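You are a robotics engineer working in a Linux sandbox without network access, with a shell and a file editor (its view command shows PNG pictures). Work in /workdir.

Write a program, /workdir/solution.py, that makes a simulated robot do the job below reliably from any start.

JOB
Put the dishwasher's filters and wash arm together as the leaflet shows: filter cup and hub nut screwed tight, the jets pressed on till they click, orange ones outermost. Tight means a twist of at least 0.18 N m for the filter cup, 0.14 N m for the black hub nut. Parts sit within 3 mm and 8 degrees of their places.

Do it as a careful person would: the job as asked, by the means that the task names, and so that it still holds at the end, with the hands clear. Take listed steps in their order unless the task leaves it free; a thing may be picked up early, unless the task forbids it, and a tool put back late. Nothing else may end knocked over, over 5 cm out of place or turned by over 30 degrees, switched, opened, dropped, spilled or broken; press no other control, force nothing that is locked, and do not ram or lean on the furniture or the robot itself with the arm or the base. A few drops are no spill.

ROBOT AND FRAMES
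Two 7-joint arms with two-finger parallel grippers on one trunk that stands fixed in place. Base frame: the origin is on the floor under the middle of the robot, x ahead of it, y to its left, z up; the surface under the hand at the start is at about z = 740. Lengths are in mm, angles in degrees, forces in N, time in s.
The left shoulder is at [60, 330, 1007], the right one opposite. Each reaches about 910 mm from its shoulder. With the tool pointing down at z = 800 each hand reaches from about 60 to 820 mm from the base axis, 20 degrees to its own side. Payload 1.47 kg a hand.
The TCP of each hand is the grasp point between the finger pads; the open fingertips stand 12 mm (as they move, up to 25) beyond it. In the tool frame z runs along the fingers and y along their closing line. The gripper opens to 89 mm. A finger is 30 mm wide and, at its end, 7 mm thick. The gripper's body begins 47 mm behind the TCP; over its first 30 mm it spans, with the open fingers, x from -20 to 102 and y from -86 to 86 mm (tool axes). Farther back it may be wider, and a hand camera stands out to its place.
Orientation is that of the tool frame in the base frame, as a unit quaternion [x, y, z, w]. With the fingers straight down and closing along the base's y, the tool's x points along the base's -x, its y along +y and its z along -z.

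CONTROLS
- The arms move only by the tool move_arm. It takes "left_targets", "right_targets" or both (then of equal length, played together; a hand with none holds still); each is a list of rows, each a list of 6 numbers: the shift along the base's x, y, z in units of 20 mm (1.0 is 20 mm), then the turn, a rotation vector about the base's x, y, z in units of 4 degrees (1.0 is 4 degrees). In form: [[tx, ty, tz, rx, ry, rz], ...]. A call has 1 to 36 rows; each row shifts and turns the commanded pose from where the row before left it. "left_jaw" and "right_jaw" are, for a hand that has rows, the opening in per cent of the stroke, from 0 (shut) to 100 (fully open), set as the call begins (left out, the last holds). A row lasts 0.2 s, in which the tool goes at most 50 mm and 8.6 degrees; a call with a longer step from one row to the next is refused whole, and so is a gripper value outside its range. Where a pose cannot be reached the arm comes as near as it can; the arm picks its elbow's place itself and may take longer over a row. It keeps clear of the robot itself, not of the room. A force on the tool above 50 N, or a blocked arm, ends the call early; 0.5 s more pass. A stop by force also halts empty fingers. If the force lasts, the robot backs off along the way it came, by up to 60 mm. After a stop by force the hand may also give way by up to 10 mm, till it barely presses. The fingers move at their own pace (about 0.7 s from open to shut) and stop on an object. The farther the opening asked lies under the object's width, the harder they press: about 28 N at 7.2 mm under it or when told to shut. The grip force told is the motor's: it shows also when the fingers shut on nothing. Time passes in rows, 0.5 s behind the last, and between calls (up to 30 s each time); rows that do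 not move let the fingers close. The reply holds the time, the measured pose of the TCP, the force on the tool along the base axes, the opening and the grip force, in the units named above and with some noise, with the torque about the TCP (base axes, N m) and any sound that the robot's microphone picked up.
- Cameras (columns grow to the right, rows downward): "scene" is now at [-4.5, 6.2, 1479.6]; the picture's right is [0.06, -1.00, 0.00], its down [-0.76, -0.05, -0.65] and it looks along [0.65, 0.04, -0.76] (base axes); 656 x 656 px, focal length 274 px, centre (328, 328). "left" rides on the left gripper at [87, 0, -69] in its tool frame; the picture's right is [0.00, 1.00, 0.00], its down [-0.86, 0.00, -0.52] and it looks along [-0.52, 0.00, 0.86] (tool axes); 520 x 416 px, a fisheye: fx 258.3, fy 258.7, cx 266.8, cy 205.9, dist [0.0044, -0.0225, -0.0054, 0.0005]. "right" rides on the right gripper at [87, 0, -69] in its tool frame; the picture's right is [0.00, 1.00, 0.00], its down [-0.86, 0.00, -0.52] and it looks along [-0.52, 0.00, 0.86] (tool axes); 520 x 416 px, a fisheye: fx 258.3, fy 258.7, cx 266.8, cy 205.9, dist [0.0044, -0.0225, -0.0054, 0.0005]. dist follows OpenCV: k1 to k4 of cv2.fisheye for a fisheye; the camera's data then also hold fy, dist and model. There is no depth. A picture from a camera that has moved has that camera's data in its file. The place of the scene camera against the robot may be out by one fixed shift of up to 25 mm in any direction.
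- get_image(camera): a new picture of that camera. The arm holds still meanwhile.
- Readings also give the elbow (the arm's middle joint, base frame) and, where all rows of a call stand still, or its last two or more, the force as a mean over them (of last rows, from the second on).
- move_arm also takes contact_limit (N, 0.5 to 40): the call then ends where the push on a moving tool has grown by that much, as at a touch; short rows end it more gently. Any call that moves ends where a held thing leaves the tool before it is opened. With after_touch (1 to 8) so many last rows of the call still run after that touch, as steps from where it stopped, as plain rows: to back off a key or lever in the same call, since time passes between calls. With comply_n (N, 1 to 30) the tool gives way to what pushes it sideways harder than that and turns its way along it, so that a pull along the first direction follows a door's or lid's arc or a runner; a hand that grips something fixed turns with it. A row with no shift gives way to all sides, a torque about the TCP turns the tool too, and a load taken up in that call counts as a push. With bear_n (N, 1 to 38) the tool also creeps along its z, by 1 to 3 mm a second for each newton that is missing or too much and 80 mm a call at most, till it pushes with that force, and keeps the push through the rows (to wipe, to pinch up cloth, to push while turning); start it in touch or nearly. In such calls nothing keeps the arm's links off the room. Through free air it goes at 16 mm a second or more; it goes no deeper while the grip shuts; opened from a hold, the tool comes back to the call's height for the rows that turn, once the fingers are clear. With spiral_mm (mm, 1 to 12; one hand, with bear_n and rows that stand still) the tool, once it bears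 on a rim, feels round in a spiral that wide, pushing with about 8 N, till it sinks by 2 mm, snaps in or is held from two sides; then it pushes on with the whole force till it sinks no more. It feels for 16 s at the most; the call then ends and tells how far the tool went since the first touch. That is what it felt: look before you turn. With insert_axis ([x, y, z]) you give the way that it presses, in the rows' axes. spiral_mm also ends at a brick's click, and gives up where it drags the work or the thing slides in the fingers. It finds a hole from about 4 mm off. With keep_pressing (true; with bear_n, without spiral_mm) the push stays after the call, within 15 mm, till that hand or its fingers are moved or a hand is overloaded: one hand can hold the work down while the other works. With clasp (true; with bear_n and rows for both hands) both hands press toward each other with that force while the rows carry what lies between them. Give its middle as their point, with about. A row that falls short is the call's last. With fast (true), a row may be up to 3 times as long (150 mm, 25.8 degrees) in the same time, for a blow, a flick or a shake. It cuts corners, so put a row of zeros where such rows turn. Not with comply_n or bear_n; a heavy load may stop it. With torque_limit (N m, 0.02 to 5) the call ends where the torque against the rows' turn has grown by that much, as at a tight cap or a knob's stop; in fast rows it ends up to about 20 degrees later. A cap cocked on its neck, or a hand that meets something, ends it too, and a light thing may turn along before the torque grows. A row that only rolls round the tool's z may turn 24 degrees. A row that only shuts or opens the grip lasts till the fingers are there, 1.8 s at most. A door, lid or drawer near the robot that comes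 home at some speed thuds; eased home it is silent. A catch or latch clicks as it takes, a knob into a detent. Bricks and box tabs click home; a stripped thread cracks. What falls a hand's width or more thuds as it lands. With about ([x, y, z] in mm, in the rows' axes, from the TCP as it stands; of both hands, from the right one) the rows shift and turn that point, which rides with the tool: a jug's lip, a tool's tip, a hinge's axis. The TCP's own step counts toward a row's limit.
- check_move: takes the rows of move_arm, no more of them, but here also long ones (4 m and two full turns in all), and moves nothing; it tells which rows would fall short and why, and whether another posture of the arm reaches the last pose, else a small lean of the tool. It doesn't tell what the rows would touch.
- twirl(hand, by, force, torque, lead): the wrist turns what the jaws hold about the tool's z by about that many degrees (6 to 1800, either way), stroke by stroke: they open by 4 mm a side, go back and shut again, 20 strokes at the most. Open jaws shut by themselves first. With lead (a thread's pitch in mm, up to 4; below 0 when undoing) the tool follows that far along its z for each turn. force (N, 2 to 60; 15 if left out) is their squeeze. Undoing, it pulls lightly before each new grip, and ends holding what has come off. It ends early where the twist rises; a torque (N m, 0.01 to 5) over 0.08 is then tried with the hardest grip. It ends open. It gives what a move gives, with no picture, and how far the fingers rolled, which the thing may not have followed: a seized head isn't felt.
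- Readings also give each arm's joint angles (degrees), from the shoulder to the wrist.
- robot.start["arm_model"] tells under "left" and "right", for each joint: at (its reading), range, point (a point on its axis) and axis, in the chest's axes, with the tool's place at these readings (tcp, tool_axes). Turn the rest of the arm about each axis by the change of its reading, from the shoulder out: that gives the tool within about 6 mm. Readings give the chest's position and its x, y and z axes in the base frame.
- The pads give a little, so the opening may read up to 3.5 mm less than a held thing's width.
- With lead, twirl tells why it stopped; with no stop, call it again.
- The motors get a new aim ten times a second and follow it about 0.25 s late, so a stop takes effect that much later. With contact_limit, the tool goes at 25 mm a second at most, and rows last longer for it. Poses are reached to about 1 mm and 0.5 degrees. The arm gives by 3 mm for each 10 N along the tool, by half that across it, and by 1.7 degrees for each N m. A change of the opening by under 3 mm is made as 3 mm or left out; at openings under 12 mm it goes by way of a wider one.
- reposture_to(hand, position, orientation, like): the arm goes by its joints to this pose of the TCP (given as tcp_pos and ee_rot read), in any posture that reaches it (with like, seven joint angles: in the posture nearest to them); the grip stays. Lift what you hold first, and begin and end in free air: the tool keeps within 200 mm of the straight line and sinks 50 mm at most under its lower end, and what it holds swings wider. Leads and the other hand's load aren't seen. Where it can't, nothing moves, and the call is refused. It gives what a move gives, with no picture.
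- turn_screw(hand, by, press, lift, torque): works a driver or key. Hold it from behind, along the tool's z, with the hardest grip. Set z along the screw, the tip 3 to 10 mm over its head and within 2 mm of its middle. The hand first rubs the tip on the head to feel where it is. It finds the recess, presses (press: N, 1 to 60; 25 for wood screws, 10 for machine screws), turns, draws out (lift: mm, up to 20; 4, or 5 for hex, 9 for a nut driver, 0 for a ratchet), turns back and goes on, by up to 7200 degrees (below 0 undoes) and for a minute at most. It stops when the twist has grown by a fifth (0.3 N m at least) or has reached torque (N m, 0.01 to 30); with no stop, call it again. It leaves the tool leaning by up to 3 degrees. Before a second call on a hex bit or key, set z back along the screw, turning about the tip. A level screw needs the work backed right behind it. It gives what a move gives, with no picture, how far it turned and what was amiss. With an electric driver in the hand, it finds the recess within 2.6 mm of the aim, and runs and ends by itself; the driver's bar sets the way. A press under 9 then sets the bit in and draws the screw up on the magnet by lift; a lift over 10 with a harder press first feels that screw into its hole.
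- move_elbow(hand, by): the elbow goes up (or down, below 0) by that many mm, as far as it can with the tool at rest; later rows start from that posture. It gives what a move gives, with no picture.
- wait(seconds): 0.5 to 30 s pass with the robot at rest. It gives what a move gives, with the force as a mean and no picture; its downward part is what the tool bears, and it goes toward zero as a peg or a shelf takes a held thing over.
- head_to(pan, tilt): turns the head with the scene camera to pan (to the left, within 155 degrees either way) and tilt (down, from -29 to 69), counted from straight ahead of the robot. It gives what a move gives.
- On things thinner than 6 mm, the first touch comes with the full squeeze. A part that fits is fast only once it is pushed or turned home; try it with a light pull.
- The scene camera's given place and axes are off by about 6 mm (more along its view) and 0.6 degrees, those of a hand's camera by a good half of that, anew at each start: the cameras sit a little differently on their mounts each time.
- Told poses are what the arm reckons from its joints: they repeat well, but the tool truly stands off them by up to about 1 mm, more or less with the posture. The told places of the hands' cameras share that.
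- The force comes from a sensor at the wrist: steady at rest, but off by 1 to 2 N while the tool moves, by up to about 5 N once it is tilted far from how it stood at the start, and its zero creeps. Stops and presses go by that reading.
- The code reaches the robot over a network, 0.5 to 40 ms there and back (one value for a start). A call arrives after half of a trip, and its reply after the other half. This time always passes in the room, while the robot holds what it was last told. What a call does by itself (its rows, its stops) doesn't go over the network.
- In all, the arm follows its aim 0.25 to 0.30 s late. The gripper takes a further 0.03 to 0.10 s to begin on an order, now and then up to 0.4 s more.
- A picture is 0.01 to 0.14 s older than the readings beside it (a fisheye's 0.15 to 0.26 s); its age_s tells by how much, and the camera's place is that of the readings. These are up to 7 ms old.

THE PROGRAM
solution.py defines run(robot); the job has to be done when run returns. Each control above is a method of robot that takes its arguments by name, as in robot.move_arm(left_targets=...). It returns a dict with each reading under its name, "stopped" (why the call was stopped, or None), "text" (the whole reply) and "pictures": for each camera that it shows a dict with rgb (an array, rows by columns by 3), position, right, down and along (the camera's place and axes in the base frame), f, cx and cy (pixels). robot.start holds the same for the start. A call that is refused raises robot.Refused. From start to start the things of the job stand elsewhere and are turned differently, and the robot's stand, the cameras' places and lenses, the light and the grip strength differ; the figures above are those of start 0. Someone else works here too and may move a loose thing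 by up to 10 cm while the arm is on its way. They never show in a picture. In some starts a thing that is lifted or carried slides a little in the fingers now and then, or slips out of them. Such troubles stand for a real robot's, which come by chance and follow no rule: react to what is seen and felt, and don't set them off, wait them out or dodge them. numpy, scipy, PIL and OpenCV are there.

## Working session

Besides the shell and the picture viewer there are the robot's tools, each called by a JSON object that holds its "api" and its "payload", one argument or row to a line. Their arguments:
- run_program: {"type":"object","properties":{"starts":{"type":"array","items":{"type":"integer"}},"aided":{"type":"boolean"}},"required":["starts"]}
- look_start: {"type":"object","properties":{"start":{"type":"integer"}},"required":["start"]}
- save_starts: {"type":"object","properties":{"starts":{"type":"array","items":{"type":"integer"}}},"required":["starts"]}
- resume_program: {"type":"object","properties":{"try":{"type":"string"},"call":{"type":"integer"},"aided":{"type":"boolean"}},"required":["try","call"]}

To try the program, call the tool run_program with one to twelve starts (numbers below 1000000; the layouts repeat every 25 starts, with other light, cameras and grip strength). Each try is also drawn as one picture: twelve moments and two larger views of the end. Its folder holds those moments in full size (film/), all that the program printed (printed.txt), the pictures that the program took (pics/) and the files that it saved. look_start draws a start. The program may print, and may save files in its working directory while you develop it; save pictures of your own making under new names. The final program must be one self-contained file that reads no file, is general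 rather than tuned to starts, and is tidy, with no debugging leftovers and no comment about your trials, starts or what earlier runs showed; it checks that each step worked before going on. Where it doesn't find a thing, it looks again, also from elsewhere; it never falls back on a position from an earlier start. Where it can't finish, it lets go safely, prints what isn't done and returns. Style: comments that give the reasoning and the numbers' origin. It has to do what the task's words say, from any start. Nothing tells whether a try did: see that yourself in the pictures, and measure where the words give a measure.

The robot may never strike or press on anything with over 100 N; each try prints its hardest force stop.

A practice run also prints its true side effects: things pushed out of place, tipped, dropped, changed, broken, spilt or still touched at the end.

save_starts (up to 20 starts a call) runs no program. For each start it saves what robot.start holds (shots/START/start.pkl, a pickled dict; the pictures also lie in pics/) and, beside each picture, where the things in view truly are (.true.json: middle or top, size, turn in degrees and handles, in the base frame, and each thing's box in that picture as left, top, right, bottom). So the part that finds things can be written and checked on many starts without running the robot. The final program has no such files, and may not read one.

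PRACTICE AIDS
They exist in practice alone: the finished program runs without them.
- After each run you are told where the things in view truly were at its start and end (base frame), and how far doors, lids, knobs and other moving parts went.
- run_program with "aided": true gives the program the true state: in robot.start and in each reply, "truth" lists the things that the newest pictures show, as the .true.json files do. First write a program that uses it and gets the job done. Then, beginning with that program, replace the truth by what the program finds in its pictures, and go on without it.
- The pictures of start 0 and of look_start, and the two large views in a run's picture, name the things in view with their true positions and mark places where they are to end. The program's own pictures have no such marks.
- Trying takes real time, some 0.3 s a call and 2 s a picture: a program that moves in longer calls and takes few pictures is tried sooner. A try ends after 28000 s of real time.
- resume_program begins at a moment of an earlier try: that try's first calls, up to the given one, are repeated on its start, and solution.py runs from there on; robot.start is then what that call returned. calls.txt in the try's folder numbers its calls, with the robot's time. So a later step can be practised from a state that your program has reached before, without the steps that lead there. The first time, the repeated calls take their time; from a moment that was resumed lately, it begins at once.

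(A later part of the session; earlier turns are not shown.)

{"api": "run_program", "payload": {
  "starts": [1,2,7,8,10,12,14,18,21,24],
  "aided": true
}}

```text
start 1: the program ran to its end; ended at 83 s after 73 calls; force stops 0; side effects: none; picture: runs/016_start1/film.png
truly, at the start (base frame, mm): dishwasher sump middle [656.0, 77.0, 796.0], turned 16.0 degrees; steel filter screen middle [568.0, 389.0, 750.0], turned 138.0 degrees; blue strainer middle [745.0, 298.0, 754.0], turned -147.0 degrees; green bearing ring middle [709.0, 397.0, 744.0], turned 89.0 degrees; white wash arm middle [704.0, -190.0, 751.0], turned -95.0 degrees; filter cup middle [673.0, 520.0, 760.0], turned -100.0 degrees; black hub nut middle [437.0, -195.0, 749.0], turned -50.0 degrees; yellow jet middle [432.0, 153.0, 747.0], turned 89.0 degrees; yellow jet middle [620.0, 223.0, 747.0], turned -97.0 degrees; orange jet middle [493.0, 242.0, 747.0], turned -74.0 degrees; orange jet middle [510.0, -43.0, 747.0], turned 88.0 degrees
truly, at the end (base frame, mm): dishwasher sump middle [656.0, 77.0, 796.0], turned 16.0 degrees; steel filter screen middle [568.0, 389.0, 750.0], turned 138.0 degrees; blue strainer middle [745.0, 298.0, 754.0], turned -147.0 degrees; green bearing ring middle [709.0, 397.0, 744.0], turned 89.0 degrees; white wash arm middle [700.0, -191.0, 751.0], turned -93.0 degrees; filter cup middle [673.0, 520.0, 760.0], turned -100.0 degrees; black hub nut middle [437.0, -195.0, 749.0], turned -50.0 degrees; yellow jet middle [697.0, -253.0, 762.0], turned 17.0 degrees; yellow jet middle [620.0, 223.0, 747.0], turned -97.0 degrees; orange jet middle [493.0, 242.0, 747.0], turned -74.0 degrees; orange jet middle [694.0, -307.0, 763.0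], turned 15.0 degrees
STOP stopped in row 5 (right hand): the arm was blocked (forearm on something outside); the commanded pose is now the measured one
fine [ 698.6 -252.2  795. ] t 18.4 [ 698.  -251.7  794.3] [-95.1   0.2   0.5] F [-0.2, -0.1, 0.0] T [0.02, -0.04, 0.0] w 18.0 27.9  ['stops so far: 1']
down t 20.6 [ 698.7 -251.7  789.4] [-95.1   0.2   0.5] F [-0.1, 0.2, 0.4] T [-0.03, -0.04, 0.0] w 18.0 28.1 stopped in row 8 (right hand): the force on the tool changed by as much as was asked; the  ['stops so far: 1']
 t 40.4 [ 700.7 -251.6  781.3] [-95.1   0.    0.8] F [-4.1, 1.3, 17.1] T [-0.05, 0.04, 0.0] w 17.6 28.6  ['heard: snap', 'stops so far: 1']
yellow jet 789.4:2.2 789.4:3.2 789.4:4.8 789.4:6.2 789.4:7.9 788.3:7.3 788.3:9.3 788.2:10.7 788.2:10.9 788.0:12.2 787.3:13.0 787.3:13.4 787.2:14.9 786.9:16.1 786.8:17.7 786.5:19.3 786.2:20.4 786.2:20.3 785.7:21.7 785.3:22.7 781.3:17.1 snap
STOP stopped in row 9 (right hand): the arm was blocked; the commanded pose is now the measured one
[('yellow jet', [698.0, -253.0, 762.0], 16.0, 0)] [ 698.56148165 -252.16254916]
fine [ 693.9 -306.2  795. ] t 57.5 [ 693.3 -305.6  795.6] [-93.9   0.1   0.2] F [-0.6, -0.4, -0.2] T [0.08, -0.11, 0.01] w 21.6 27.9  ['stops so far: 2']
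down t 59.9 [ 693.8 -306.   789.4] [-93.9   0.1   0.2] F [-0.2, -0.2, 0.1] T [0.03, -0.07, 0.02] w 21.6 27.9 stopped in row 10 (right hand): the force on the tool changed by as much as was asked; the ['stops so far: 2']
 t 77.8 [ 696.6 -306.4  781. ] [-93.9  -0.1   0.5] F [-1.9, 0.1, 14.3] T [-0.04, 0.0, 0.02] w 21.6 27.8  ['heard: snap', 'stops so far: 2']
orange jet 789.4:1.6 789.4:3.7 789.4:5.1 789.4:6.4 789.2:7.8 789.2:9.2 789.2:10.6 789.2:12.1 789.1:13.8 788.9:15.0 788.8:16.4 788.9:17.5 788.7:18.5 788.6:19.1 788.4:20.0 788.0:21.6 787.5:22.0 787.0:22.2 781.0:14.3 snap
[('orange jet', [694.0, -307.0, 763.0], 15.0, 6)] [ 693.94312728 -306.21864781]

start 2: the program ran to its end; ended at 73 s after 65 calls; force stops 0; side effects: none; picture: runs/016_start2/film.png
truly, at the start (base frame, mm): dishwasher sump middle [623.0, 63.0, 796.0], turned -1.0 degrees; steel filter screen middle [477.0, 232.0, 750.0], turned 34.0 degrees; blue strainer middle [610.0, 207.0, 754.0], turned 43.0 degrees; green bearing ring middle [704.0, 336.0, 744.0], turned 78.0 degrees; white wash arm middle [584.0, -304.0, 751.0], turned -34.0 degrees; filter cup middle [518.0, 457.0, 760.0], turned -3.0 degrees; black hub nut middle [356.0, -166.0, 749.0], turned 27.0 degrees; yellow jet middle [499.0, 66.0, 747.0], turned 171.0 degrees; yellow jet middle [663.0, -87.0, 747.0], turned -83.0 degrees; orange jet middle [553.0, -46.0, 747.0], turned 22.0 degrees; orange jet middle [458.0, -168.0, 747.0], turned 117.0 degrees
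truly, at the end (base frame, mm): dishwasher sump middle [623.0, 63.0, 796.0], turned -1.0 degrees; steel filter screen middle [477.0, 232.0, 750.0], turned 34.0 degrees; blue strainer middle [610.0, 207.0, 754.0], turned 43.0 degrees; green bearing ring middle [704.0, 336.0, 744.0], turned 78.0 degrees; white wash arm middle [584.0, -303.0, 751.0], turned -34.0 degrees; filter cup middle [518.0, 457.0, 760.0], turned -3.0 degrees; black hub nut middle [356.0, -166.0, 749.0], turned 27.0 degrees; yellow jet middle [533.0, -269.0, 763.0], turned 160.0 degrees; yellow jet middle [663.0, -87.0, 747.0], turned -83.0 degrees; orange jet middle [553.0, -46.0, 747.0], turned 22.0 degrees; orange jet middle [530.0, -187.0, 747.0], turned 123.0 degrees
STOP stopped in row 5 (right hand): the arm was blocked; the commanded pose is now the measured one
fine [ 532.3 -269.1  795. ] t 17.2 [ 532.5 -269.5  795.3] [-34.   0.   0.] F [-0.2, 0.0, 0.1] T [0.0, -0.02, 0.01] w 17.7 27.8  ['stops so far: 1']
down t 19.3 [ 532.9 -269.7  790.3] [-34.   0.   0.] F [-0.2, 0.0, 0.4] T [-0.02, -0.01, 0.01] w 17.7 27.5 stopped in row 8 (right hand): the force on the tool changed by as much as was asked; the  ['stops so far: 1']
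 t 33.2 [ 534.2 -269.8  783.1] [-34.   -0.2   0.3] F [-2.2, -0.1, 15.4] T [-0.06, 0.04, 0.01] w 17.7 27.4  ['heard: snap', 'stops so far: 1']
yellow jet 790.3:2.7 790.0:4.8 789.2:5.2 789.0:6.5 788.8:8.6 788.8:9.4 788.6:11.9 787.8:12.9 787.7:14.0 787.3:15.6 786.9:17.9 786.7:18.5 786.1:18.9 785.7:19.6 783.1:15.4 snap
[('yellow jet', [530.0, -269.0, 763.0], 160.0, 6)] [ 532.26805547 -269.10636282]
fine [ 485.2 -239.4  795. ] t 49.3 [ 485.  -239.7  794.9] [-33.8   0.1  -0. ] F [0.2, 0.3, 0.1] T [-0.04, 0.02, 0.01] w 0.0 23.0  ['stops so far: 1']
down t 51.8 [ 485.5 -239.7  787.8] [-34.    0.1  -0. ] F [0.2, 0.2, 0.0] T [-0.04, 0.03, 0.0] w 0.0 22.5 stopped in row 10 (right hand): the force on the tool changed by as much as was asked; the ['stops so far: 1']
 t 67.5 [ 488.5 -238.5  787.4] [-34.   -0.5   0.3] F [-11.3, -2.7, 40.8] T [0.0, 0.22, 0.0] w 0.0 22.0  ['stops so far: 1']
orange jet 787.8:2.5 787.7:5.7 787.7:7.2 787.7:10.0 787.7:12.7 787.7:15.2 787.7:17.2 787.7:18.5 787.6:20.7 787.6:23.4 787.6:26.0 787.6:28.8 787.6:31.2 787.5:33.4 787.4:36.4 787.4:38.4 787.4:40.8 None
[] [ 485.24616037 -239.41321965]

start 7: the program ran to its end; ended at 91 s after 86 calls; force stops 0; side effects: none; picture: runs/016_start7/film.png
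truly, at the start (base frame, mm): dishwasher sump middle [659.0, 1.0, 796.0], turned 4.0 degrees; steel filter screen middle [523.0, 218.0, 750.0], turned -151.0 degrees; blue strainer middle [426.0, 401.0, 754.0], turned 172.0 degrees; green bearing ring middle [674.0, 334.0, 744.0], turned 24.0 degrees; white wash arm middle [688.0, -319.0, 751.0], turned 109.0 degrees; filter cup middle [632.0, 426.0, 760.0], turned 17.0 degrees; black hub nut middle [480.0, -224.0, 749.0], turned 93.0 degrees; yellow jet middle [433.0, -35.0, 747.0], turned -113.0 degrees; yellow jet middle [430.0, -327.0, 747.0], turned 106.0 degrees; orange jet middle [483.0, -53.0, 747.0], turned 1.0 degrees; orange jet middle [501.0, 79.0, 747.0], turned -90.0 degrees
truly, at the end (base frame, mm): dishwasher sump middle [659.0, 1.0, 796.0], turned 4.0 degrees; steel filter screen middle [523.0, 218.0, 750.0], turned -151.0 degrees; blue strainer middle [426.0, 401.0, 754.0], turned 172.0 degrees; green bearing ring middle [674.0, 334.0, 744.0], turned 24.0 degrees; white wash arm middle [682.0, -319.0, 751.0], turned 107.0 degrees; filter cup middle [632.0, 426.0, 760.0], turned 17.0 degrees; black hub nut middle [480.0, -224.0, 749.0], turned 93.0 degrees; yellow jet middle [433.0, -35.0, 747.0], turned -113.0 degrees; yellow jet middle [664.0, -260.0, 762.0], turned 53.0 degrees; orange jet middle [649.0, -210.0, 766.0], turned -44.0 degrees; orange jet middle [501.0, 79.0, 747.0], turned -90.0 degrees
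fine [ 667.7 -260.   795. ] t 14.3 [ 666.9 -261.4  794.7] [-70.9  -0.1  -0.1] F [0.0, 0.1, 0.1] T [-0.01, 0.0, -0.01] w 17.9 28.3  
down t 16.4 [ 667.4 -260.8  789.5] [-70.9   0.   -0.2] F [-0.3, 0.1, -0.1] T [0.0, -0.05, 0.0] w 17.9 28.0 stopped in row 8 (right hand): the force on the tool changed by as much as was asked; the  
 t 32.4 [ 669.8 -260.1  782.5] [-70.9  -0.1   0.4] F [-2.0, 0.3, 14.3] T [-0.05, 0.01, -0.01] w 17.9 26.9  ['heard: snap']
yellow jet 789.5:1.8 789.5:2.6 789.5:4.0 789.1:5.3 789.0:6.7 788.8:7.9 788.6:9.9 788.5:11.8 787.8:11.8 787.5:12.5 787.4:14.2 787.4:14.3 787.2:15.6 786.9:17.1 786.4:18.5 786.3:18.6 782.5:14.3 snap
[('yellow jet', [666.0, -261.0, 762.0], 55.0, 0)] [ 667.68454716 -259.99964088]
fine [ 649.4 -210.8  795. ] t 49.9 [ 648.7 -210.5  794.8] [-71.    0.   -0.2] F [-0.1, 0.5, 0.1] T [-0.07, -0.01, 0.0] w 21.6 27.7  
down t 52.0 [ 648.8 -210.3  789.6] [-71.    0.1  -0.2] F [-0.1, 0.4, 0.8] T [-0.02, -0.01, 0.0] w 21.6 28.3 stopped in row 8 (right hand): the force on the tool changed by as much as was asked; the  
 t 85.7 [ 654.3 -211.   778.7] [-71.   -0.2   0.7] F [-11.7, -0.5, 39.1] T [-0.11, 0.24, 0.02] w 21.6 27.8  
orange jet 789.4:2.2 789.3:4.4 789.1:5.7 789.1:5.6 789.1:7.1 789.0:8.5 788.9:10.0 788.7:11.6 788.6:13.6 788.4:14.9 788.4:16.7 788.3:17.8 788.2:19.3 788.1:20.9 787.9:21.1 787.7:22.5 787.5:23.3 787.0:24.5 786.8:25.3 786.5:26.7 786.3:27.4 786.1:29.4 786.1:29.3 786.0:30.8 785.8:32.4 785.4:34.1 782.0:29.3 781.8:29.8 781.7:32.2 781.2:33.1 780.5:33.6 780.0:34.0 779.0:34.0 778.7:35.3 778.7:37.2 778.7:39.1
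[('orange jet', [649.0, -210.0, 766.0], -44.0, 18)] [ 649.39687816 -210.79260452]

start 8: the program ran to its end; ended at 77 s after 69 calls; force stops 0; side effects: none; picture: runs/016_start8/film.png
truly, at the start (base frame, mm): dishwasher sump middle [469.0, -7.0, 796.0], turned 143.0 degrees; steel filter screen middle [489.0, 233.0, 750.0], turned -106.0 degrees; blue strainer middle [655.0, 44.0, 754.0], turned 30.0 degrees; green bearing ring middle [752.0, 309.0, 744.0], turned -174.0 degrees; white wash arm middle [633.0, -201.0, 751.0], turned -88.0 degrees; filter cup middle [576.0, 366.0, 760.0], turned 111.0 degrees; black hub nut middle [715.0, -183.0, 749.0], turned -39.0 degrees; yellow jet middle [550.0, -320.0, 747.0], turned 55.0 degrees; yellow jet middle [449.0, -183.0, 747.0], turned 86.0 degrees; orange jet middle [340.0, -204.0, 747.0], turned 9.0 degrees; orange jet middle [552.0, -160.0, 747.0], turned 130.0 degrees
truly, at the end (base frame, mm): dishwasher sump middle [469.0, -7.0, 796.0], turned 143.0 degrees; steel filter screen middle [489.0, 233.0, 750.0], turned -106.0 degrees; blue strainer middle [655.0, 44.0, 754.0], turned 30.0 degrees; green bearing ring middle [752.0, 309.0, 744.0], turned -174.0 degrees; white wash arm middle [630.0, -201.0, 751.0], turned -86.0 degrees; filter cup middle [576.0, 366.0, 760.0], turned 111.0 degrees; black hub nut middle [715.0, -183.0, 749.0], turned -39.0 degrees; yellow jet middle [550.0, -320.0, 747.0], turned 55.0 degrees; yellow jet middle [634.0, -262.0, 762.0], turned 23.0 degrees; orange jet middle [638.0, -317.0, 762.0], turned -58.0 degrees; orange jet middle [552.0, -160.0, 747.0], turned 130.0 degrees
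fine [ 635.2 -263.4  795. ] t 15.0 [ 635.9 -263.2  795.8] [-87.9   0.1  -0.1] F [-0.1, -0.1, -0.3] T [0.02, -0.02, 0.0] w 18.0 27.6  
down t 17.4 [ 635.8 -263.4  790. ] [-87.9   0.1  -0.1] F [0.1, 0.0, 0.4] T [-0.01, -0.01, 0.0] w 18.0 27.8 stopped in row 9 (right hand): the force on the tool changed by as much as was asked; the  
 t 38.0 [ 638.5 -262.8  781.2] [-88.1   0.2   0.5] F [-5.0, -2.4, 19.9] T [0.0, 0.1, -0.02] w 17.5 27.2  ['heard: snap']
yellow jet 789.9:2.5 789.9:4.5 789.9:5.8 789.9:6.9 789.8:8.6 789.7:10.4 789.6:12.4 789.5:13.7 789.3:15.5 789.3:15.3 789.3:16.9 789.0:18.6 788.5:19.7 784.5:15.1 784.5:14.9 784.5:17.0 784.5:18.9 784.4:19.8 781.8:18.1 781.6:19.8 781.2:19.9 snap
[('yellow jet', [635.0, -263.0, 762.0], 23.0, 6)] [ 635.17772859 -263.36198761]
fine [ 638.  -316.3  795. ] t 54.6 [ 637.5 -317.2  794.6] [-86.9  -0.    0.2] F [0.1, -0.1, 0.1] T [0.02, 0.02, 0.0] w 21.6 27.9  
down t 57.1 [ 637.9 -317.3  788.2] [-86.9  -0.    0.2] F [0.3, 0.2, 0.4] T [-0.04, 0.04, 0.0] w 21.6 28.0 stopped in row 10 (right hand): the force on the tool changed by as much as was asked; the 
 t 71.8 [ 640.1 -317.   781. ] [-86.9  -0.1   0.4] F [-1.9, -0.8, 13.2] T [0.0, 0.13, 0.0] w 21.6 28.6  ['heard: snap']
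orange jet 788.2:2.4 788.2:4.4 788.2:6.2 787.4:4.9 787.4:6.8 787.3:8.4 787.1:9.9 786.3:10.9 786.2:12.0 786.0:12.7 785.8:14.2 785.7:14.3 785.4:16.4 785.0:17.6 781.0:13.2 snap
[('orange jet', [638.0, -317.0, 762.0], -58.0, 0)] [ 638.04480295 -316.34171126]

start 10: the program ran to its end; ended at 100 s after 86 calls; force stops 0; side effects: none; picture: runs/016_start10/film.png
truly, at the start (base frame, mm): dishwasher sump middle [535.0, 136.0, 796.0], turned -165.0 degrees; steel filter screen middle [453.0, 320.0, 750.0], turned 150.0 degrees; blue strainer middle [706.0, 277.0, 754.0], turned -18.0 degrees; green bearing ring middle [615.0, 452.0, 744.0], turned 153.0 degrees; white wash arm middle [717.0, -195.0, 751.0], turned 91.0 degrees; filter cup middle [716.0, 146.0, 760.0], turned 115.0 degrees; black hub nut middle [421.0, 18.0, 749.0], turned 37.0 degrees; yellow jet middle [657.0, -114.0, 747.0], turned -71.0 degrees; yellow jet middle [638.0, -67.0, 747.0], turned 154.0 degrees; orange jet middle [573.0, -309.0, 747.0], turned 146.0 degrees; orange jet middle [441.0, -123.0, 747.0], turned -49.0 degrees
truly, at the end (base frame, mm): dishwasher sump middle [535.0, 136.0, 796.0], turned -165.0 degrees; steel filter screen middle [453.0, 320.0, 750.0], turned 150.0 degrees; blue strainer middle [706.0, 277.0, 754.0], turned -18.0 degrees; green bearing ring middle [615.0, 452.0, 744.0], turned 153.0 degrees; white wash arm middle [714.0, -196.0, 751.0], turned 93.0 degrees; filter cup middle [716.0, 146.0, 760.0], turned 115.0 degrees; black hub nut middle [421.0, 18.0, 749.0], turned 37.0 degrees; yellow jet middle [717.0, -258.0, 763.0], turned -141.0 degrees; yellow jet middle [638.0, -67.0, 747.0], turned 154.0 degrees; orange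 jet middle [573.0, -309.0, 747.0], turned 146.0 degrees; orange jet middle [719.0, -313.0, 765.0], turned -113.0 degrees
fine [ 718.1 -257.4  795. ] t 18.1 [ 718.4 -257.6  795.8] [-89.    0.1   0.1] F [-0.3, -0.2, -0.4] T [0.02, -0.05, 0.02] w 17.9 28.0  
down t 20.5 [ 718.3 -257.6  789.7] [-89.    0.1   0.1] F [0.2, 0.3, 0.2] T [-0.04, 0.03, 0.01] w 17.9 28.2 stopped in row 10 (right hand): the force on the tool changed by as much as was asked; the 
 t 36.8 [ 720.5 -256.4  782.4] [-89.    0.3   0.7] F [0.2, 0.4, 12.5] T [0.04, 0.03, 0.02] w 17.9 27.8  ['heard: snap']
yellow jet 789.7:2.0 789.5:3.3 789.3:5.2 789.3:5.6 789.3:6.9 789.3:7.7 789.3:9.2 789.3:10.6 789.3:12.2 789.2:13.5 789.2:14.5 789.1:15.8 789.0:17.1 789.0:18.5 788.7:19.9 788.3:20.6 782.4:12.5 snap
[('yellow jet', [717.0, -258.0, 763.0], -141.0, 2)] [ 718.08903016 -257.39049618]
fine [ 720.  -311.4  795. ] t 56.2 [ 719.7 -311.6  793.9] [-88.1  -0.1   0.1] F [0.1, 0.0, 0.4] T [-0.01, 0.02, 0.01] w 21.6 27.4  
down t 58.0 [ 719.7 -311.7  791.1] [-88.1  -0.1  -0.1] F [-0.1, -0.2, 0.1] T [0.05, -0.01, 0.01] w 21.6 27.9 stopped in row 6 (right hand): the force on the tool changed by as much as was asked; the  
 t 92.5 [ 724.5 -313.1  779.9] [-88.1  -0.3   1. ] F [-8.2, 0.1, 33.4] T [0.01, 0.24, 0.01] w 21.6 27.8  
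orange jet 791.1:2.2 790.7:2.9 790.7:4.0 790.7:5.3 790.7:6.5 790.7:7.2 790.7:8.8 790.6:10.4 790.6:11.6 790.7:13.0 790.6:14.7 790.3:15.2 789.5:15.6 789.0:16.2 788.4:16.5 788.3:18.2 788.1:19.2 788.0:21.8 787.8:22.7 787.8:23.3 787.7:24.9 787.6:24.6 787.5:26.0 784.8:23.5 784.8:25.5 784.8:25.9 784.8:27.4 784.8:29.0 784.7:30.4 784.7:32.1 784.7:33.5 784.6:34.5 784.5:35.8 784.4:37.0 783.6:33.7 779.9:33.4
[('orange jet', [719.0, -313.0, 765.0], -113.0, 15)] [ 720.03089187 -311.42964052]

start 12: the program ran to its end; ended at 101 s after 88 calls; force stops 0; side effects: none; picture: runs/016_start12/film.png
truly, at the start (base frame, mm): dishwasher sump middle [441.0, 73.0, 796.0], turned 49.0 degrees; steel filter screen middle [390.0, 340.0, 750.0], turned -165.0 degrees; blue strainer middle [594.0, 200.0, 754.0], turned -107.0 degrees; green bearing ring middle [709.0, 162.0, 744.0], turned 128.0 degrees; white wash arm middle [665.0, -324.0, 751.0], turned 74.0 degrees; filter cup middle [569.0, 451.0, 760.0], turned 89.0 degrees; black hub nut middle [666.0, -57.0, 749.0], turned 106.0 degrees; yellow jet middle [618.0, 111.0, 747.0], turned -42.0 degrees; yellow jet middle [699.0, 0.0, 747.0], turned -159.0 degrees; orange jet middle [553.0, -145.0, 747.0], turned 5.0 degrees; orange jet middle [482.0, -108.0, 747.0], turned -85.0 degrees
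truly, at the end (base frame, mm): dishwasher sump middle [441.0, 73.0, 796.0], turned 49.0 degrees; steel filter screen middle [390.0, 340.0, 750.0], turned -165.0 degrees; blue strainer middle [594.0, 200.0, 754.0], turned -107.0 degrees; green bearing ring middle [709.0, 162.0, 744.0], turned 128.0 degrees; white wash arm middle [650.0, -321.0, 751.0], turned 76.0 degrees; filter cup middle [569.0, 451.0, 760.0], turned 89.0 degrees; black hub nut middle [666.0, -57.0, 749.0], turned 106.0 degrees; yellow jet middle [635.0, -381.0, 762.0], turned -126.0 degrees; yellow jet middle [699.0, 0.0, 747.0], turned -159.0 degrees; orange jet middle [553.0, -145.0, 747.0], turned 5.0 degrees; orange jet middle [622.0, -433.0, 764.0], turned -172.0 degrees
fine [ 647.8 -384.   795. ] t 19.6 [ 648.4 -383.6  794.8] [-105.8    0.1   -0.1] F [0.0, 0.0, -0.2] T [-0.01, 0.0, 0.0] w 17.8 28.0  
down t 22.0 [ 647.9 -383.2  788.7] [-105.8    0.1   -0.1] F [0.2, 0.0, 0.1] T [0.0, 0.03, 0.0] w 17.8 27.6 stopped in row 10 (right hand): the force on the tool changed by as much as was asked; the 
 t 40.4 [ 649.6 -383.6  780.7] [-105.8    0.     0.3] F [-3.6, 1.7, 18.1] T [0.03, 0.14, 0.01] w 17.8 28.4  ['heard: snap']
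yellow jet 788.8:2.2 788.7:3.3 788.4:5.5 788.4:5.4 788.4:7.0 788.3:8.4 787.2:8.8 787.2:10.5 787.1:12.4 786.7:13.5 785.9:14.3 785.9:15.0 785.8:16.7 785.6:17.9 785.5:19.5 785.5:20.1 785.2:21.5 784.7:23.0 780.7:18.1 snap
[('yellow jet', [647.0, -384.0, 762.0], -128.0, 0)] [ 647.800229   -383.98272983]
fine [ 632.2 -436.   795. ] t 58.1 [ 632.  -436.5  795.1] [-105.7    0.     0.2] F [0.3, 0.2, -0.1] T [-0.03, 0.04, 0.0] w 21.5 27.5  
down t 60.1 [ 632.4 -436.4  790.4] [-105.7    0.     0.2] F [-0.2, 0.1, 0.4] T [-0.02, -0.02, 0.0] w 21.5 28.3 stopped in row 8 (right hand): the force on the tool changed by as much as was asked; the  
 t 95.0 [ 637.  -437.8  779.6] [-105.6    0.4    0.8] F [-7.9, 3.8, 39.8] T [0.28, 0.48, 0.03] w 21.5 28.0  
orange jet 790.5:2.3 790.3:3.9 790.1:6.0 790.1:7.4 790.1:7.2 790.1:8.7 790.0:10.4 788.9:10.4 788.9:12.4 788.8:13.5 788.7:14.7 788.7:16.9 787.7:17.5 787.6:18.3 787.4:19.7 787.2:20.9 787.0:23.1 786.8:22.3 786.7:24.0 785.8:25.2 785.3:24.6 784.3:24.9 783.5:25.6 782.9:25.5 782.5:26.2 781.7:27.0 781.6:27.5 781.3:28.6 779.6:28.4 779.6:29.4 779.6:31.2 779.6:32.9 779.6:34.6 779.6:36.6 779.6:38.1 779.6:39.8
[('orange jet', [622.0, -433.0, 764.0], -172.0, 2)] [ 632.1638854  -436.02572588]

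start 14: the program ran to its end; ended at 89 s after 81 calls; force stops 0; side effects: none; picture: runs/016_start14/film.png
truly, at the start (base frame, mm): dishwasher sump middle [454.0, -38.0, 796.0], turned 5.0 degrees; steel filter screen middle [470.0, 248.0, 750.0], turned -90.0 degrees; blue strainer middle [698.0, 375.0, 754.0], turned 71.0 degrees; green bearing ring middle [726.0, 66.0, 744.0], turned -53.0 degrees; white wash arm middle [700.0, -184.0, 751.0], turned -104.0 degrees; filter cup middle [715.0, 143.0, 760.0], turned -109.0 degrees; black hub nut middle [464.0, -379.0, 749.0], turned 65.0 degrees; yellow jet middle [613.0, -239.0, 747.0], turned -25.0 degrees; yellow jet middle [577.0, -74.0, 747.0], turned 171.0 degrees; orange jet middle [564.0, -452.0, 747.0], turned 127.0 degrees; orange jet middle [470.0, -330.0, 747.0], turned 80.0 degrees
truly, at the end (base frame, mm): dishwasher sump middle [454.0, -38.0, 796.0], turned 5.0 degrees; steel filter screen middle [470.0, 248.0, 750.0], turned -90.0 degrees; blue strainer middle [698.0, 375.0, 754.0], turned 71.0 degrees; green bearing ring middle [726.0, 66.0, 744.0], turned -53.0 degrees; white wash arm middle [702.0, -184.0, 751.0], turned -104.0 degrees; filter cup middle [715.0, 143.0, 760.0], turned -109.0 degrees; black hub nut middle [465.0, -382.0, 749.0], turned 65.0 degrees; yellow jet middle [687.0, -244.0, 762.0], turned -115.0 degrees; yellow jet middle [577.0, -74.0, 747.0], turned 171.0 degrees; orange jet middle [564.0, -452.0, 747.0], turned 127.0 degrees; orange jet middle [545.0, -354.0, 747.0], turned 74.0 degrees
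fine [ 684.9 -244.5  795. ] t 15.7 [ 685.  -245.2  796.3] [-104.    -0.1    0.3] F [0.3, -0.1, 4.9] T [0.02, -0.04, 0.01] w 17.2 28.1  
down t 16.9 [ 684.7 -245.   795.6] [-104.    -0.2    0.1] F [-0.3, -0.2, 0.7] T [0.01, 0.01, 0.01] w 17.2 28.1 stopped in row 3 (right hand): the force on the tool changed by as much as was asked; the  
 t 34.5 [ 686.3 -243.9  788.6] [-104.    -0.1    0.7] F [-4.6, -1.3, 18.5] T [-0.03, 0.06, 0.02] w 17.6 27.6  ['heard: snap']
yellow jet 795.7:2.2 795.7:3.4 795.7:5.7 795.6:6.2 795.0:8.2 795.0:9.6 794.9:10.9 794.9:12.9 794.6:13.8 794.6:13.8 794.0:14.2 793.9:15.7 793.6:16.7 793.6:18.2 793.3:19.4 793.0:21.3 792.8:22.8 792.8:23.1 788.6:18.5 snap
[('yellow jet', [685.0, -245.0, 762.0], -115.0, 2)] [ 684.90407371 -244.54645332]
fine [ 672.1 -297.1  795. ] t 53.1 [ 671.8 -297.4  795.2] [-103.9    0.     0.2] F [-0.3, 0.0, 0.0] T [0.0, -0.05, 0.0] w 0.0 20.8  
down t 55.7 [ 672.1 -296.8  787. ] [-103.8   -0.1    0.2] F [-0.1, 0.1, 0.3] T [0.0, -0.01, 0.01] w 0.0 20.6 stopped in row 10 (right hand): the force on the tool changed by as much as was asked; the 
 t 82.7 [ 680.5 -294.9  786.7] [-103.9    0.3    2.1] F [-6.8, -1.6, 40.2] T [-0.11, -0.01, 0.02] w 0.0 22.0  
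orange jet 787.0:2.3 787.0:4.1 787.0:5.8 787.1:7.5 787.0:8.3 787.0:10.0 787.0:11.6 787.0:13.1 787.2:14.4 787.2:15.7 787.2:17.3 787.2:18.9 786.8:20.1 786.8:21.2 786.8:22.8 786.8:24.5 786.8:26.1 787.0:27.1 787.0:28.6 787.0:30.3 787.0:31.5 786.7:28.6 786.7:30.1 786.7:31.7 786.7:33.3 786.7:35.0 786.7:36.8 786.7:38.5 786.7:40.2 None
[] [ 672.05802106 -297.06915638]

start 18: the program ran to its end; ended at 113 s after 105 calls; force stops 0; side effects: none; picture: runs/016_start18/film.png
truly, at the start (base frame, mm): dishwasher sump middle [527.0, 8.0, 796.0], turned -81.0 degrees; steel filter screen middle [561.0, 229.0, 750.0], turned -76.0 degrees; blue strainer middle [402.0, 190.0, 754.0], turned 26.0 degrees; green bearing ring middle [702.0, 28.0, 744.0], turned 16.0 degrees; white wash arm middle [689.0, -208.0, 751.0], turned -90.0 degrees; filter cup middle [590.0, 396.0, 760.0], turned -152.0 degrees; black hub nut middle [521.0, -170.0, 749.0], turned 70.0 degrees; yellow jet middle [751.0, -288.0, 747.0], turned 130.0 degrees; yellow jet middle [507.0, -306.0, 747.0], turned 69.0 degrees; orange jet middle [687.0, 82.0, 747.0], turned 97.0 degrees; orange jet middle [706.0, -406.0, 747.0], turned 103.0 degrees; leaflet middle [905.0, 58.0, 873.0], turned -88.0 degrees
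truly, at the end (base frame, mm): dishwasher sump middle [527.0, 8.0, 796.0], turned -81.0 degrees; steel filter screen middle [561.0, 229.0, 750.0], turned -76.0 degrees; blue strainer middle [402.0, 190.0, 754.0], turned 26.0 degrees; green bearing ring middle [702.0, 28.0, 744.0], turned 16.0 degrees; white wash arm middle [683.0, -213.0, 751.0], turned -87.0 degrees; filter cup middle [590.0, 396.0, 760.0], turned -152.0 degrees; black hub nut middle [521.0, -170.0, 749.0], turned 70.0 degrees; yellow jet middle [751.0, -288.0, 747.0], turned 130.0 degrees; yellow jet middle [687.0, -268.0, 766.0], turned -13.0 degrees; orange jet middle [687.0, 82.0, 747.0], turned 97.0 degrees; orange jet middle [689.0, -327.0, 766.0], turned 23.0 degrees
fine [ 689.  -270.4  795. ] t 15.4 [ 689.3 -270.4  795.5] [-89.8  -0.1   0.1] F [-0.2, 0.1, 0.1] T [-0.02, -0.03, 0.0] w 17.5 28.1  
down t 17.3 [ 689.6 -270.6  791.3] [-89.8  -0.1   0.1] F [0.0, 0.2, 0.4] T [-0.03, 0.01, 0.0] w 17.5 28.0 stopped in row 7 (right hand): the force on the tool changed by as much as was asked; the  
 t 52.7 [ 693.6 -267.   779.1] [-90.    0.2   0.6] F [-8.0, 0.0, 34.4] T [-0.11, 0.43, -0.07] w 17.5 27.6  
yellow jet 791.3:2.3 791.3:3.3 791.3:4.8 791.3:6.4 791.3:8.0 791.3:9.7 791.3:11.2 790.5:11.5 790.0:11.9 787.4:10.3 787.4:10.3 787.4:11.7 787.3:13.2 787.1:14.8 787.1:16.6 785.1:14.8 785.1:16.4 785.1:18.1 785.0:19.4 784.7:20.8 781.7:17.0 781.7:17.1 781.7:18.5 781.7:20.2 781.7:21.7 781.7:23.4 781.7:25.0 781.7:26.7 781.7:28.1 781.7:29.6 781.5:30.7 781.5:32.3 781.5:33.8 781.4:35.3 781.4:36.1 779.1:34.4
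[('yellow jet', [689.0, -266.0, 765.0], -14.0, 51)] [ 689.  -270.4]
fine [ 689.  -326.5  795. ] t 69.7 [ 689.4 -326.3  796.1] [-88.7   0.2   0.2] F [-0.1, 0.1, -0.1] T [-0.01, -0.02, 0.0] w 21.4 27.4  
down t 72.0 [ 689.7 -326.1  790. ] [-88.7   0.2   0.2] F [0.0, 0.1, 0.7] T [-0.01, 0.01, 0.0] w 21.4 28.4 stopped in row 9 (right hand): the force on the tool changed by as much as was asked; the  
 t 107.4 [ 695.  -324.8  779.4] [-88.5   0.4   1.1] F [-6.5, -1.0, 35.3] T [0.07, 0.39, 0.04] w 21.4 27.8  
orange jet 790.0:2.4 790.0:4.3 790.0:5.9 790.1:7.1 790.1:8.2 790.1:9.7 790.0:11.0 790.0:12.7 789.8:13.9 789.3:14.6 789.2:14.9 788.8:15.8 788.8:18.1 788.7:19.5 788.5:20.7 788.4:20.5 787.7:20.8 787.2:21.4 784.4:18.3 784.4:20.3 784.4:22.0 784.4:23.5 784.4:24.2 784.4:25.8 784.4:27.6 784.4:29.0 784.3:30.6 784.3:32.1 784.1:33.1 784.1:34.3 784.0:35.7 783.9:37.4 779.4:32.0 779.4:32.1 779.4:33.7 779.4:35.3
[('orange jet', [689.0, -327.0, 766.0], 23.0, 19)] [ 689.01575294 -326.48240879]

start 21: the program ran to its end; ended at 92 s after 86 calls; force stops 0; side effects: none; picture: runs/016_start21/film.png
truly, at the start (base frame, mm): dishwasher sump middle [369.0, -138.0, 796.0], turned -142.0 degrees; steel filter screen middle [483.0, 371.0, 750.0], turned -174.0 degrees; blue strainer middle [656.0, 270.0, 754.0], turned -72.0 degrees; green bearing ring middle [524.0, 84.0, 744.0], turned -43.0 degrees; white wash arm middle [582.0, -316.0, 751.0], turned 70.0 degrees; filter cup middle [755.0, 168.0, 760.0], turned 56.0 degrees; black hub nut middle [712.0, -38.0, 749.0], turned 11.0 degrees; yellow jet middle [588.0, 185.0, 747.0], turned 51.0 degrees; yellow jet middle [482.0, -269.0, 747.0], turned -144.0 degrees; orange jet middle [634.0, 1.0, 747.0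], turned 79.0 degrees; orange jet middle [818.0, -233.0, 747.0], turned -12.0 degrees
truly, at the end (base frame, mm): dishwasher sump middle [369.0, -138.0, 796.0], turned -142.0 degrees; steel filter screen middle [483.0, 371.0, 750.0], turned -174.0 degrees; blue strainer middle [656.0, 270.0, 754.0], turned -72.0 degrees; green bearing ring middle [524.0, 84.0, 744.0], turned -43.0 degrees; white wash arm middle [580.0, -316.0, 751.0], turned 72.0 degrees; filter cup middle [755.0, 168.0, 760.0], turned 56.0 degrees; black hub nut middle [712.0, -38.0, 749.0], turned 11.0 degrees; yellow jet middle [588.0, 185.0, 747.0], turned 51.0 degrees; yellow jet middle [561.0, -374.0, 766.0], turned 132.0 degrees; orange jet middle [544.0, -426.0, 762.0], turned -7.0 degrees; orange jet middle [818.0, -233.0, 747.0], turned -12.0 degrees
fine [ 560.7 -374.6  795. ] t 14.8 [ 561.4 -374.3  795. ] [-110.2    0.2   -0.1] F [0.6, -0.5, -0.4] T [0.08, 0.09, -0.01] w 17.5 27.7  
down t 16.9 [ 561.6 -374.4  790.1] [-110.2    0.1   -0.1] F [0.3, -0.5, -0.1] T [0.05, 0.04, -0.01] w 17.5 27.6 stopped in row 8 (right hand): the force on the tool changed by as much as was asked; the  
 t 48.9 [ 565.  -375.4  778.8] [-110.4    0.1    0.2] F [-11.5, 3.0, 42.2] T [-0.1, 0.53, -0.05] w 17.5 28.8  
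yellow jet 790.1:1.9 790.1:4.3 789.9:5.0 789.7:8.1 789.7:8.4 789.7:10.0 789.7:12.3 789.7:14.5 789.4:16.4 789.0:17.3 788.8:19.7 788.6:22.0 788.4:23.9 788.4:23.9 787.6:25.1 786.6:24.4 785.3:23.0 782.8:21.6 782.5:21.6 778.6:16.6 778.6:18.1 778.6:20.5 778.6:22.4 778.6:24.6 778.6:26.6 778.6:30.1 778.5:30.2 778.5:32.5 778.5:34.5 778.5:36.6 778.8:38.0 778.8:39.9 778.8:42.2 None
[('yellow jet', [562.0, -375.0, 765.0], 132.0, 7)] [ 560.65794306 -374.63681954]
fine [ 543.4 -426.2  795. ] t 66.2 [ 544.2 -425.9  795.2] [-109.     0.1    0.3] F [0.3, 0.0, -0.1] T [0.0, 0.06, -0.01] w 21.4 27.8  
down t 68.0 [ 544.7 -425.9  791.8] [-109.     0.1    0.2] F [0.2, -0.2, -0.7] T [0.01, 0.02, 0.01] w 21.4 27.3 stopped in row 6 (right hand): the force on the tool changed by as much as was asked; the  
 t 87.3 [ 546.  -427.1  779.8] [-109.     0.     0.7] F [-2.0, -0.2, 15.5] T [0.05, 0.08, 0.01] w 21.4 28.2  ['heard: snap']
orange jet 791.7:2.0 791.7:3.3 791.3:6.5 791.3:6.2 791.3:8.5 791.3:9.7 791.1:11.8 791.1:13.9 791.0:15.6 790.9:18.0 790.7:19.8 790.4:21.3 790.2:21.4 790.0:23.5 789.3:24.5 788.6:24.3 786.9:23.2 781.8:15.6 780.6:15.5 779.8:15.5 snap
[('orange jet', [544.0, -426.0, 762.0], -7.0, 2)] [ 543.39687816 -426.20739548]

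start 24: the program ran to its end; ended at 80 s after 76 calls; force stops 0; side effects: none; picture: runs/016_start24/film.png
truly, at the start (base frame, mm): dishwasher sump middle [606.0, 13.0, 796.0], turned -94.0 degrees; steel filter screen middle [420.0, 378.0, 750.0], turned -124.0 degrees; blue strainer middle [475.0, 116.0, 754.0], turned -74.0 degrees; green bearing ring middle [710.0, 413.0, 744.0], turned -6.0 degrees; white wash arm middle [588.0, -352.0, 751.0], turned 123.0 degrees; filter cup middle [570.0, 203.0, 760.0], turned 93.0 degrees; black hub nut middle [432.0, -1.0, 749.0], turned -106.0 degrees; yellow jet middle [663.0, 156.0, 747.0], turned 96.0 degrees; yellow jet middle [610.0, -118.0, 747.0], turned -67.0 degrees; orange jet middle [734.0, -9.0, 747.0], turned -95.0 degrees; orange jet middle [705.0, -172.0, 747.0], turned -61.0 degrees
truly, at the end (base frame, mm): dishwasher sump middle [606.0, 13.0, 796.0], turned -94.0 degrees; steel filter screen middle [420.0, 378.0, 750.0], turned -124.0 degrees; blue strainer middle [475.0, 116.0, 754.0], turned -74.0 degrees; green bearing ring middle [710.0, 413.0, 744.0], turned -6.0 degrees; white wash arm middle [584.0, -352.0, 751.0], turned 123.0 degrees; filter cup middle [570.0, 203.0, 760.0], turned 93.0 degrees; black hub nut middle [432.0, -1.0, 749.0], turned -106.0 degrees; yellow jet middle [663.0, 156.0, 747.0], turned 96.0 degrees; yellow jet middle [551.0, -300.0, 762.0], turned -104.0 degrees; orange jet middle [734.0, -9.0, 747.0], turned -95.0 degrees; orange jet middle [522.0, -271.0, 765.0], turned 34.0 degrees
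fine [ 554.  -299.7  795. ] t 15.3 [ 553.9 -300.1  794.7] [-57.   -0.1   0.1] F [-0.2, -0.1, 0.0] T [0.03, -0.03, 0.02] w 17.9 27.9  
down t 17.4 [ 554.2 -300.7  789.7] [-57.   -0.1   0.1] F [0.0, -0.2, 0.7] T [0.02, -0.01, 0.01] w 17.9 27.5 stopped in row 8 (right hand): the force on the tool changed by as much as was asked; the  
 t 28.6 [ 554.5 -300.2  783. ] [-56.8  -0.1   0.2] F [-3.1, 0.4, 12.4] T [0.01, 0.07, 0.01] w 17.9 27.9  ['heard: snap']
yellow jet 789.7:2.6 789.7:5.0 788.9:5.0 788.5:6.1 788.1:8.3 787.7:9.3 787.6:10.3 787.0:12.0 787.0:12.9 786.5:14.2 784.3:12.4 783.0:12.4 snap
[('yellow jet', [554.0, -301.0, 762.0], -104.0, 1)] [ 554.01452422 -299.66695656]
fine [ 525.1 -256.1  795. ] t 44.9 [ 524.6 -258.5  795.7] [-57.   -0.    0.2] F [0.0, 0.3, 0.0] T [-0.02, 0.0, 0.0] w 22.1 28.1  
down t 46.7 [ 524.4 -258.   791.5] [-57.   -0.    0.2] F [-0.2, 0.1, 0.7] T [0.02, 0.02, 0.02] w 22.1 28.1 stopped in row 7 (right hand): the force on the tool changed by as much as was asked; the  
 t 75.4 [ 528.4 -257.6  778.9] [-57.   -0.6   0.3] F [-10.0, -4.3, 40.1] T [-0.11, 0.23, -0.05] w 21.8 28.0  
orange jet 791.5:2.8 791.5:5.2 791.4:7.3 791.4:8.9 791.4:11.2 791.1:13.4 790.4:14.4 790.1:14.7 788.5:13.7 788.1:13.6 788.0:15.0 787.1:16.4 786.4:16.6 786.0:18.0 785.7:18.4 785.1:19.9 785.0:21.5 785.0:23.7 785.0:25.2 784.6:26.6 783.7:28.2 783.1:28.6 782.8:29.4 782.3:31.0 780.9:29.7 779.7:31.0 779.2:31.5 779.1:35.3 778.9:37.2 778.9:37.2 778.9:40.1 None
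[('orange jet', [522.0, -271.0, 765.0], 34.0, 90)] [ 525.09419146 -256.1335494 ]
```

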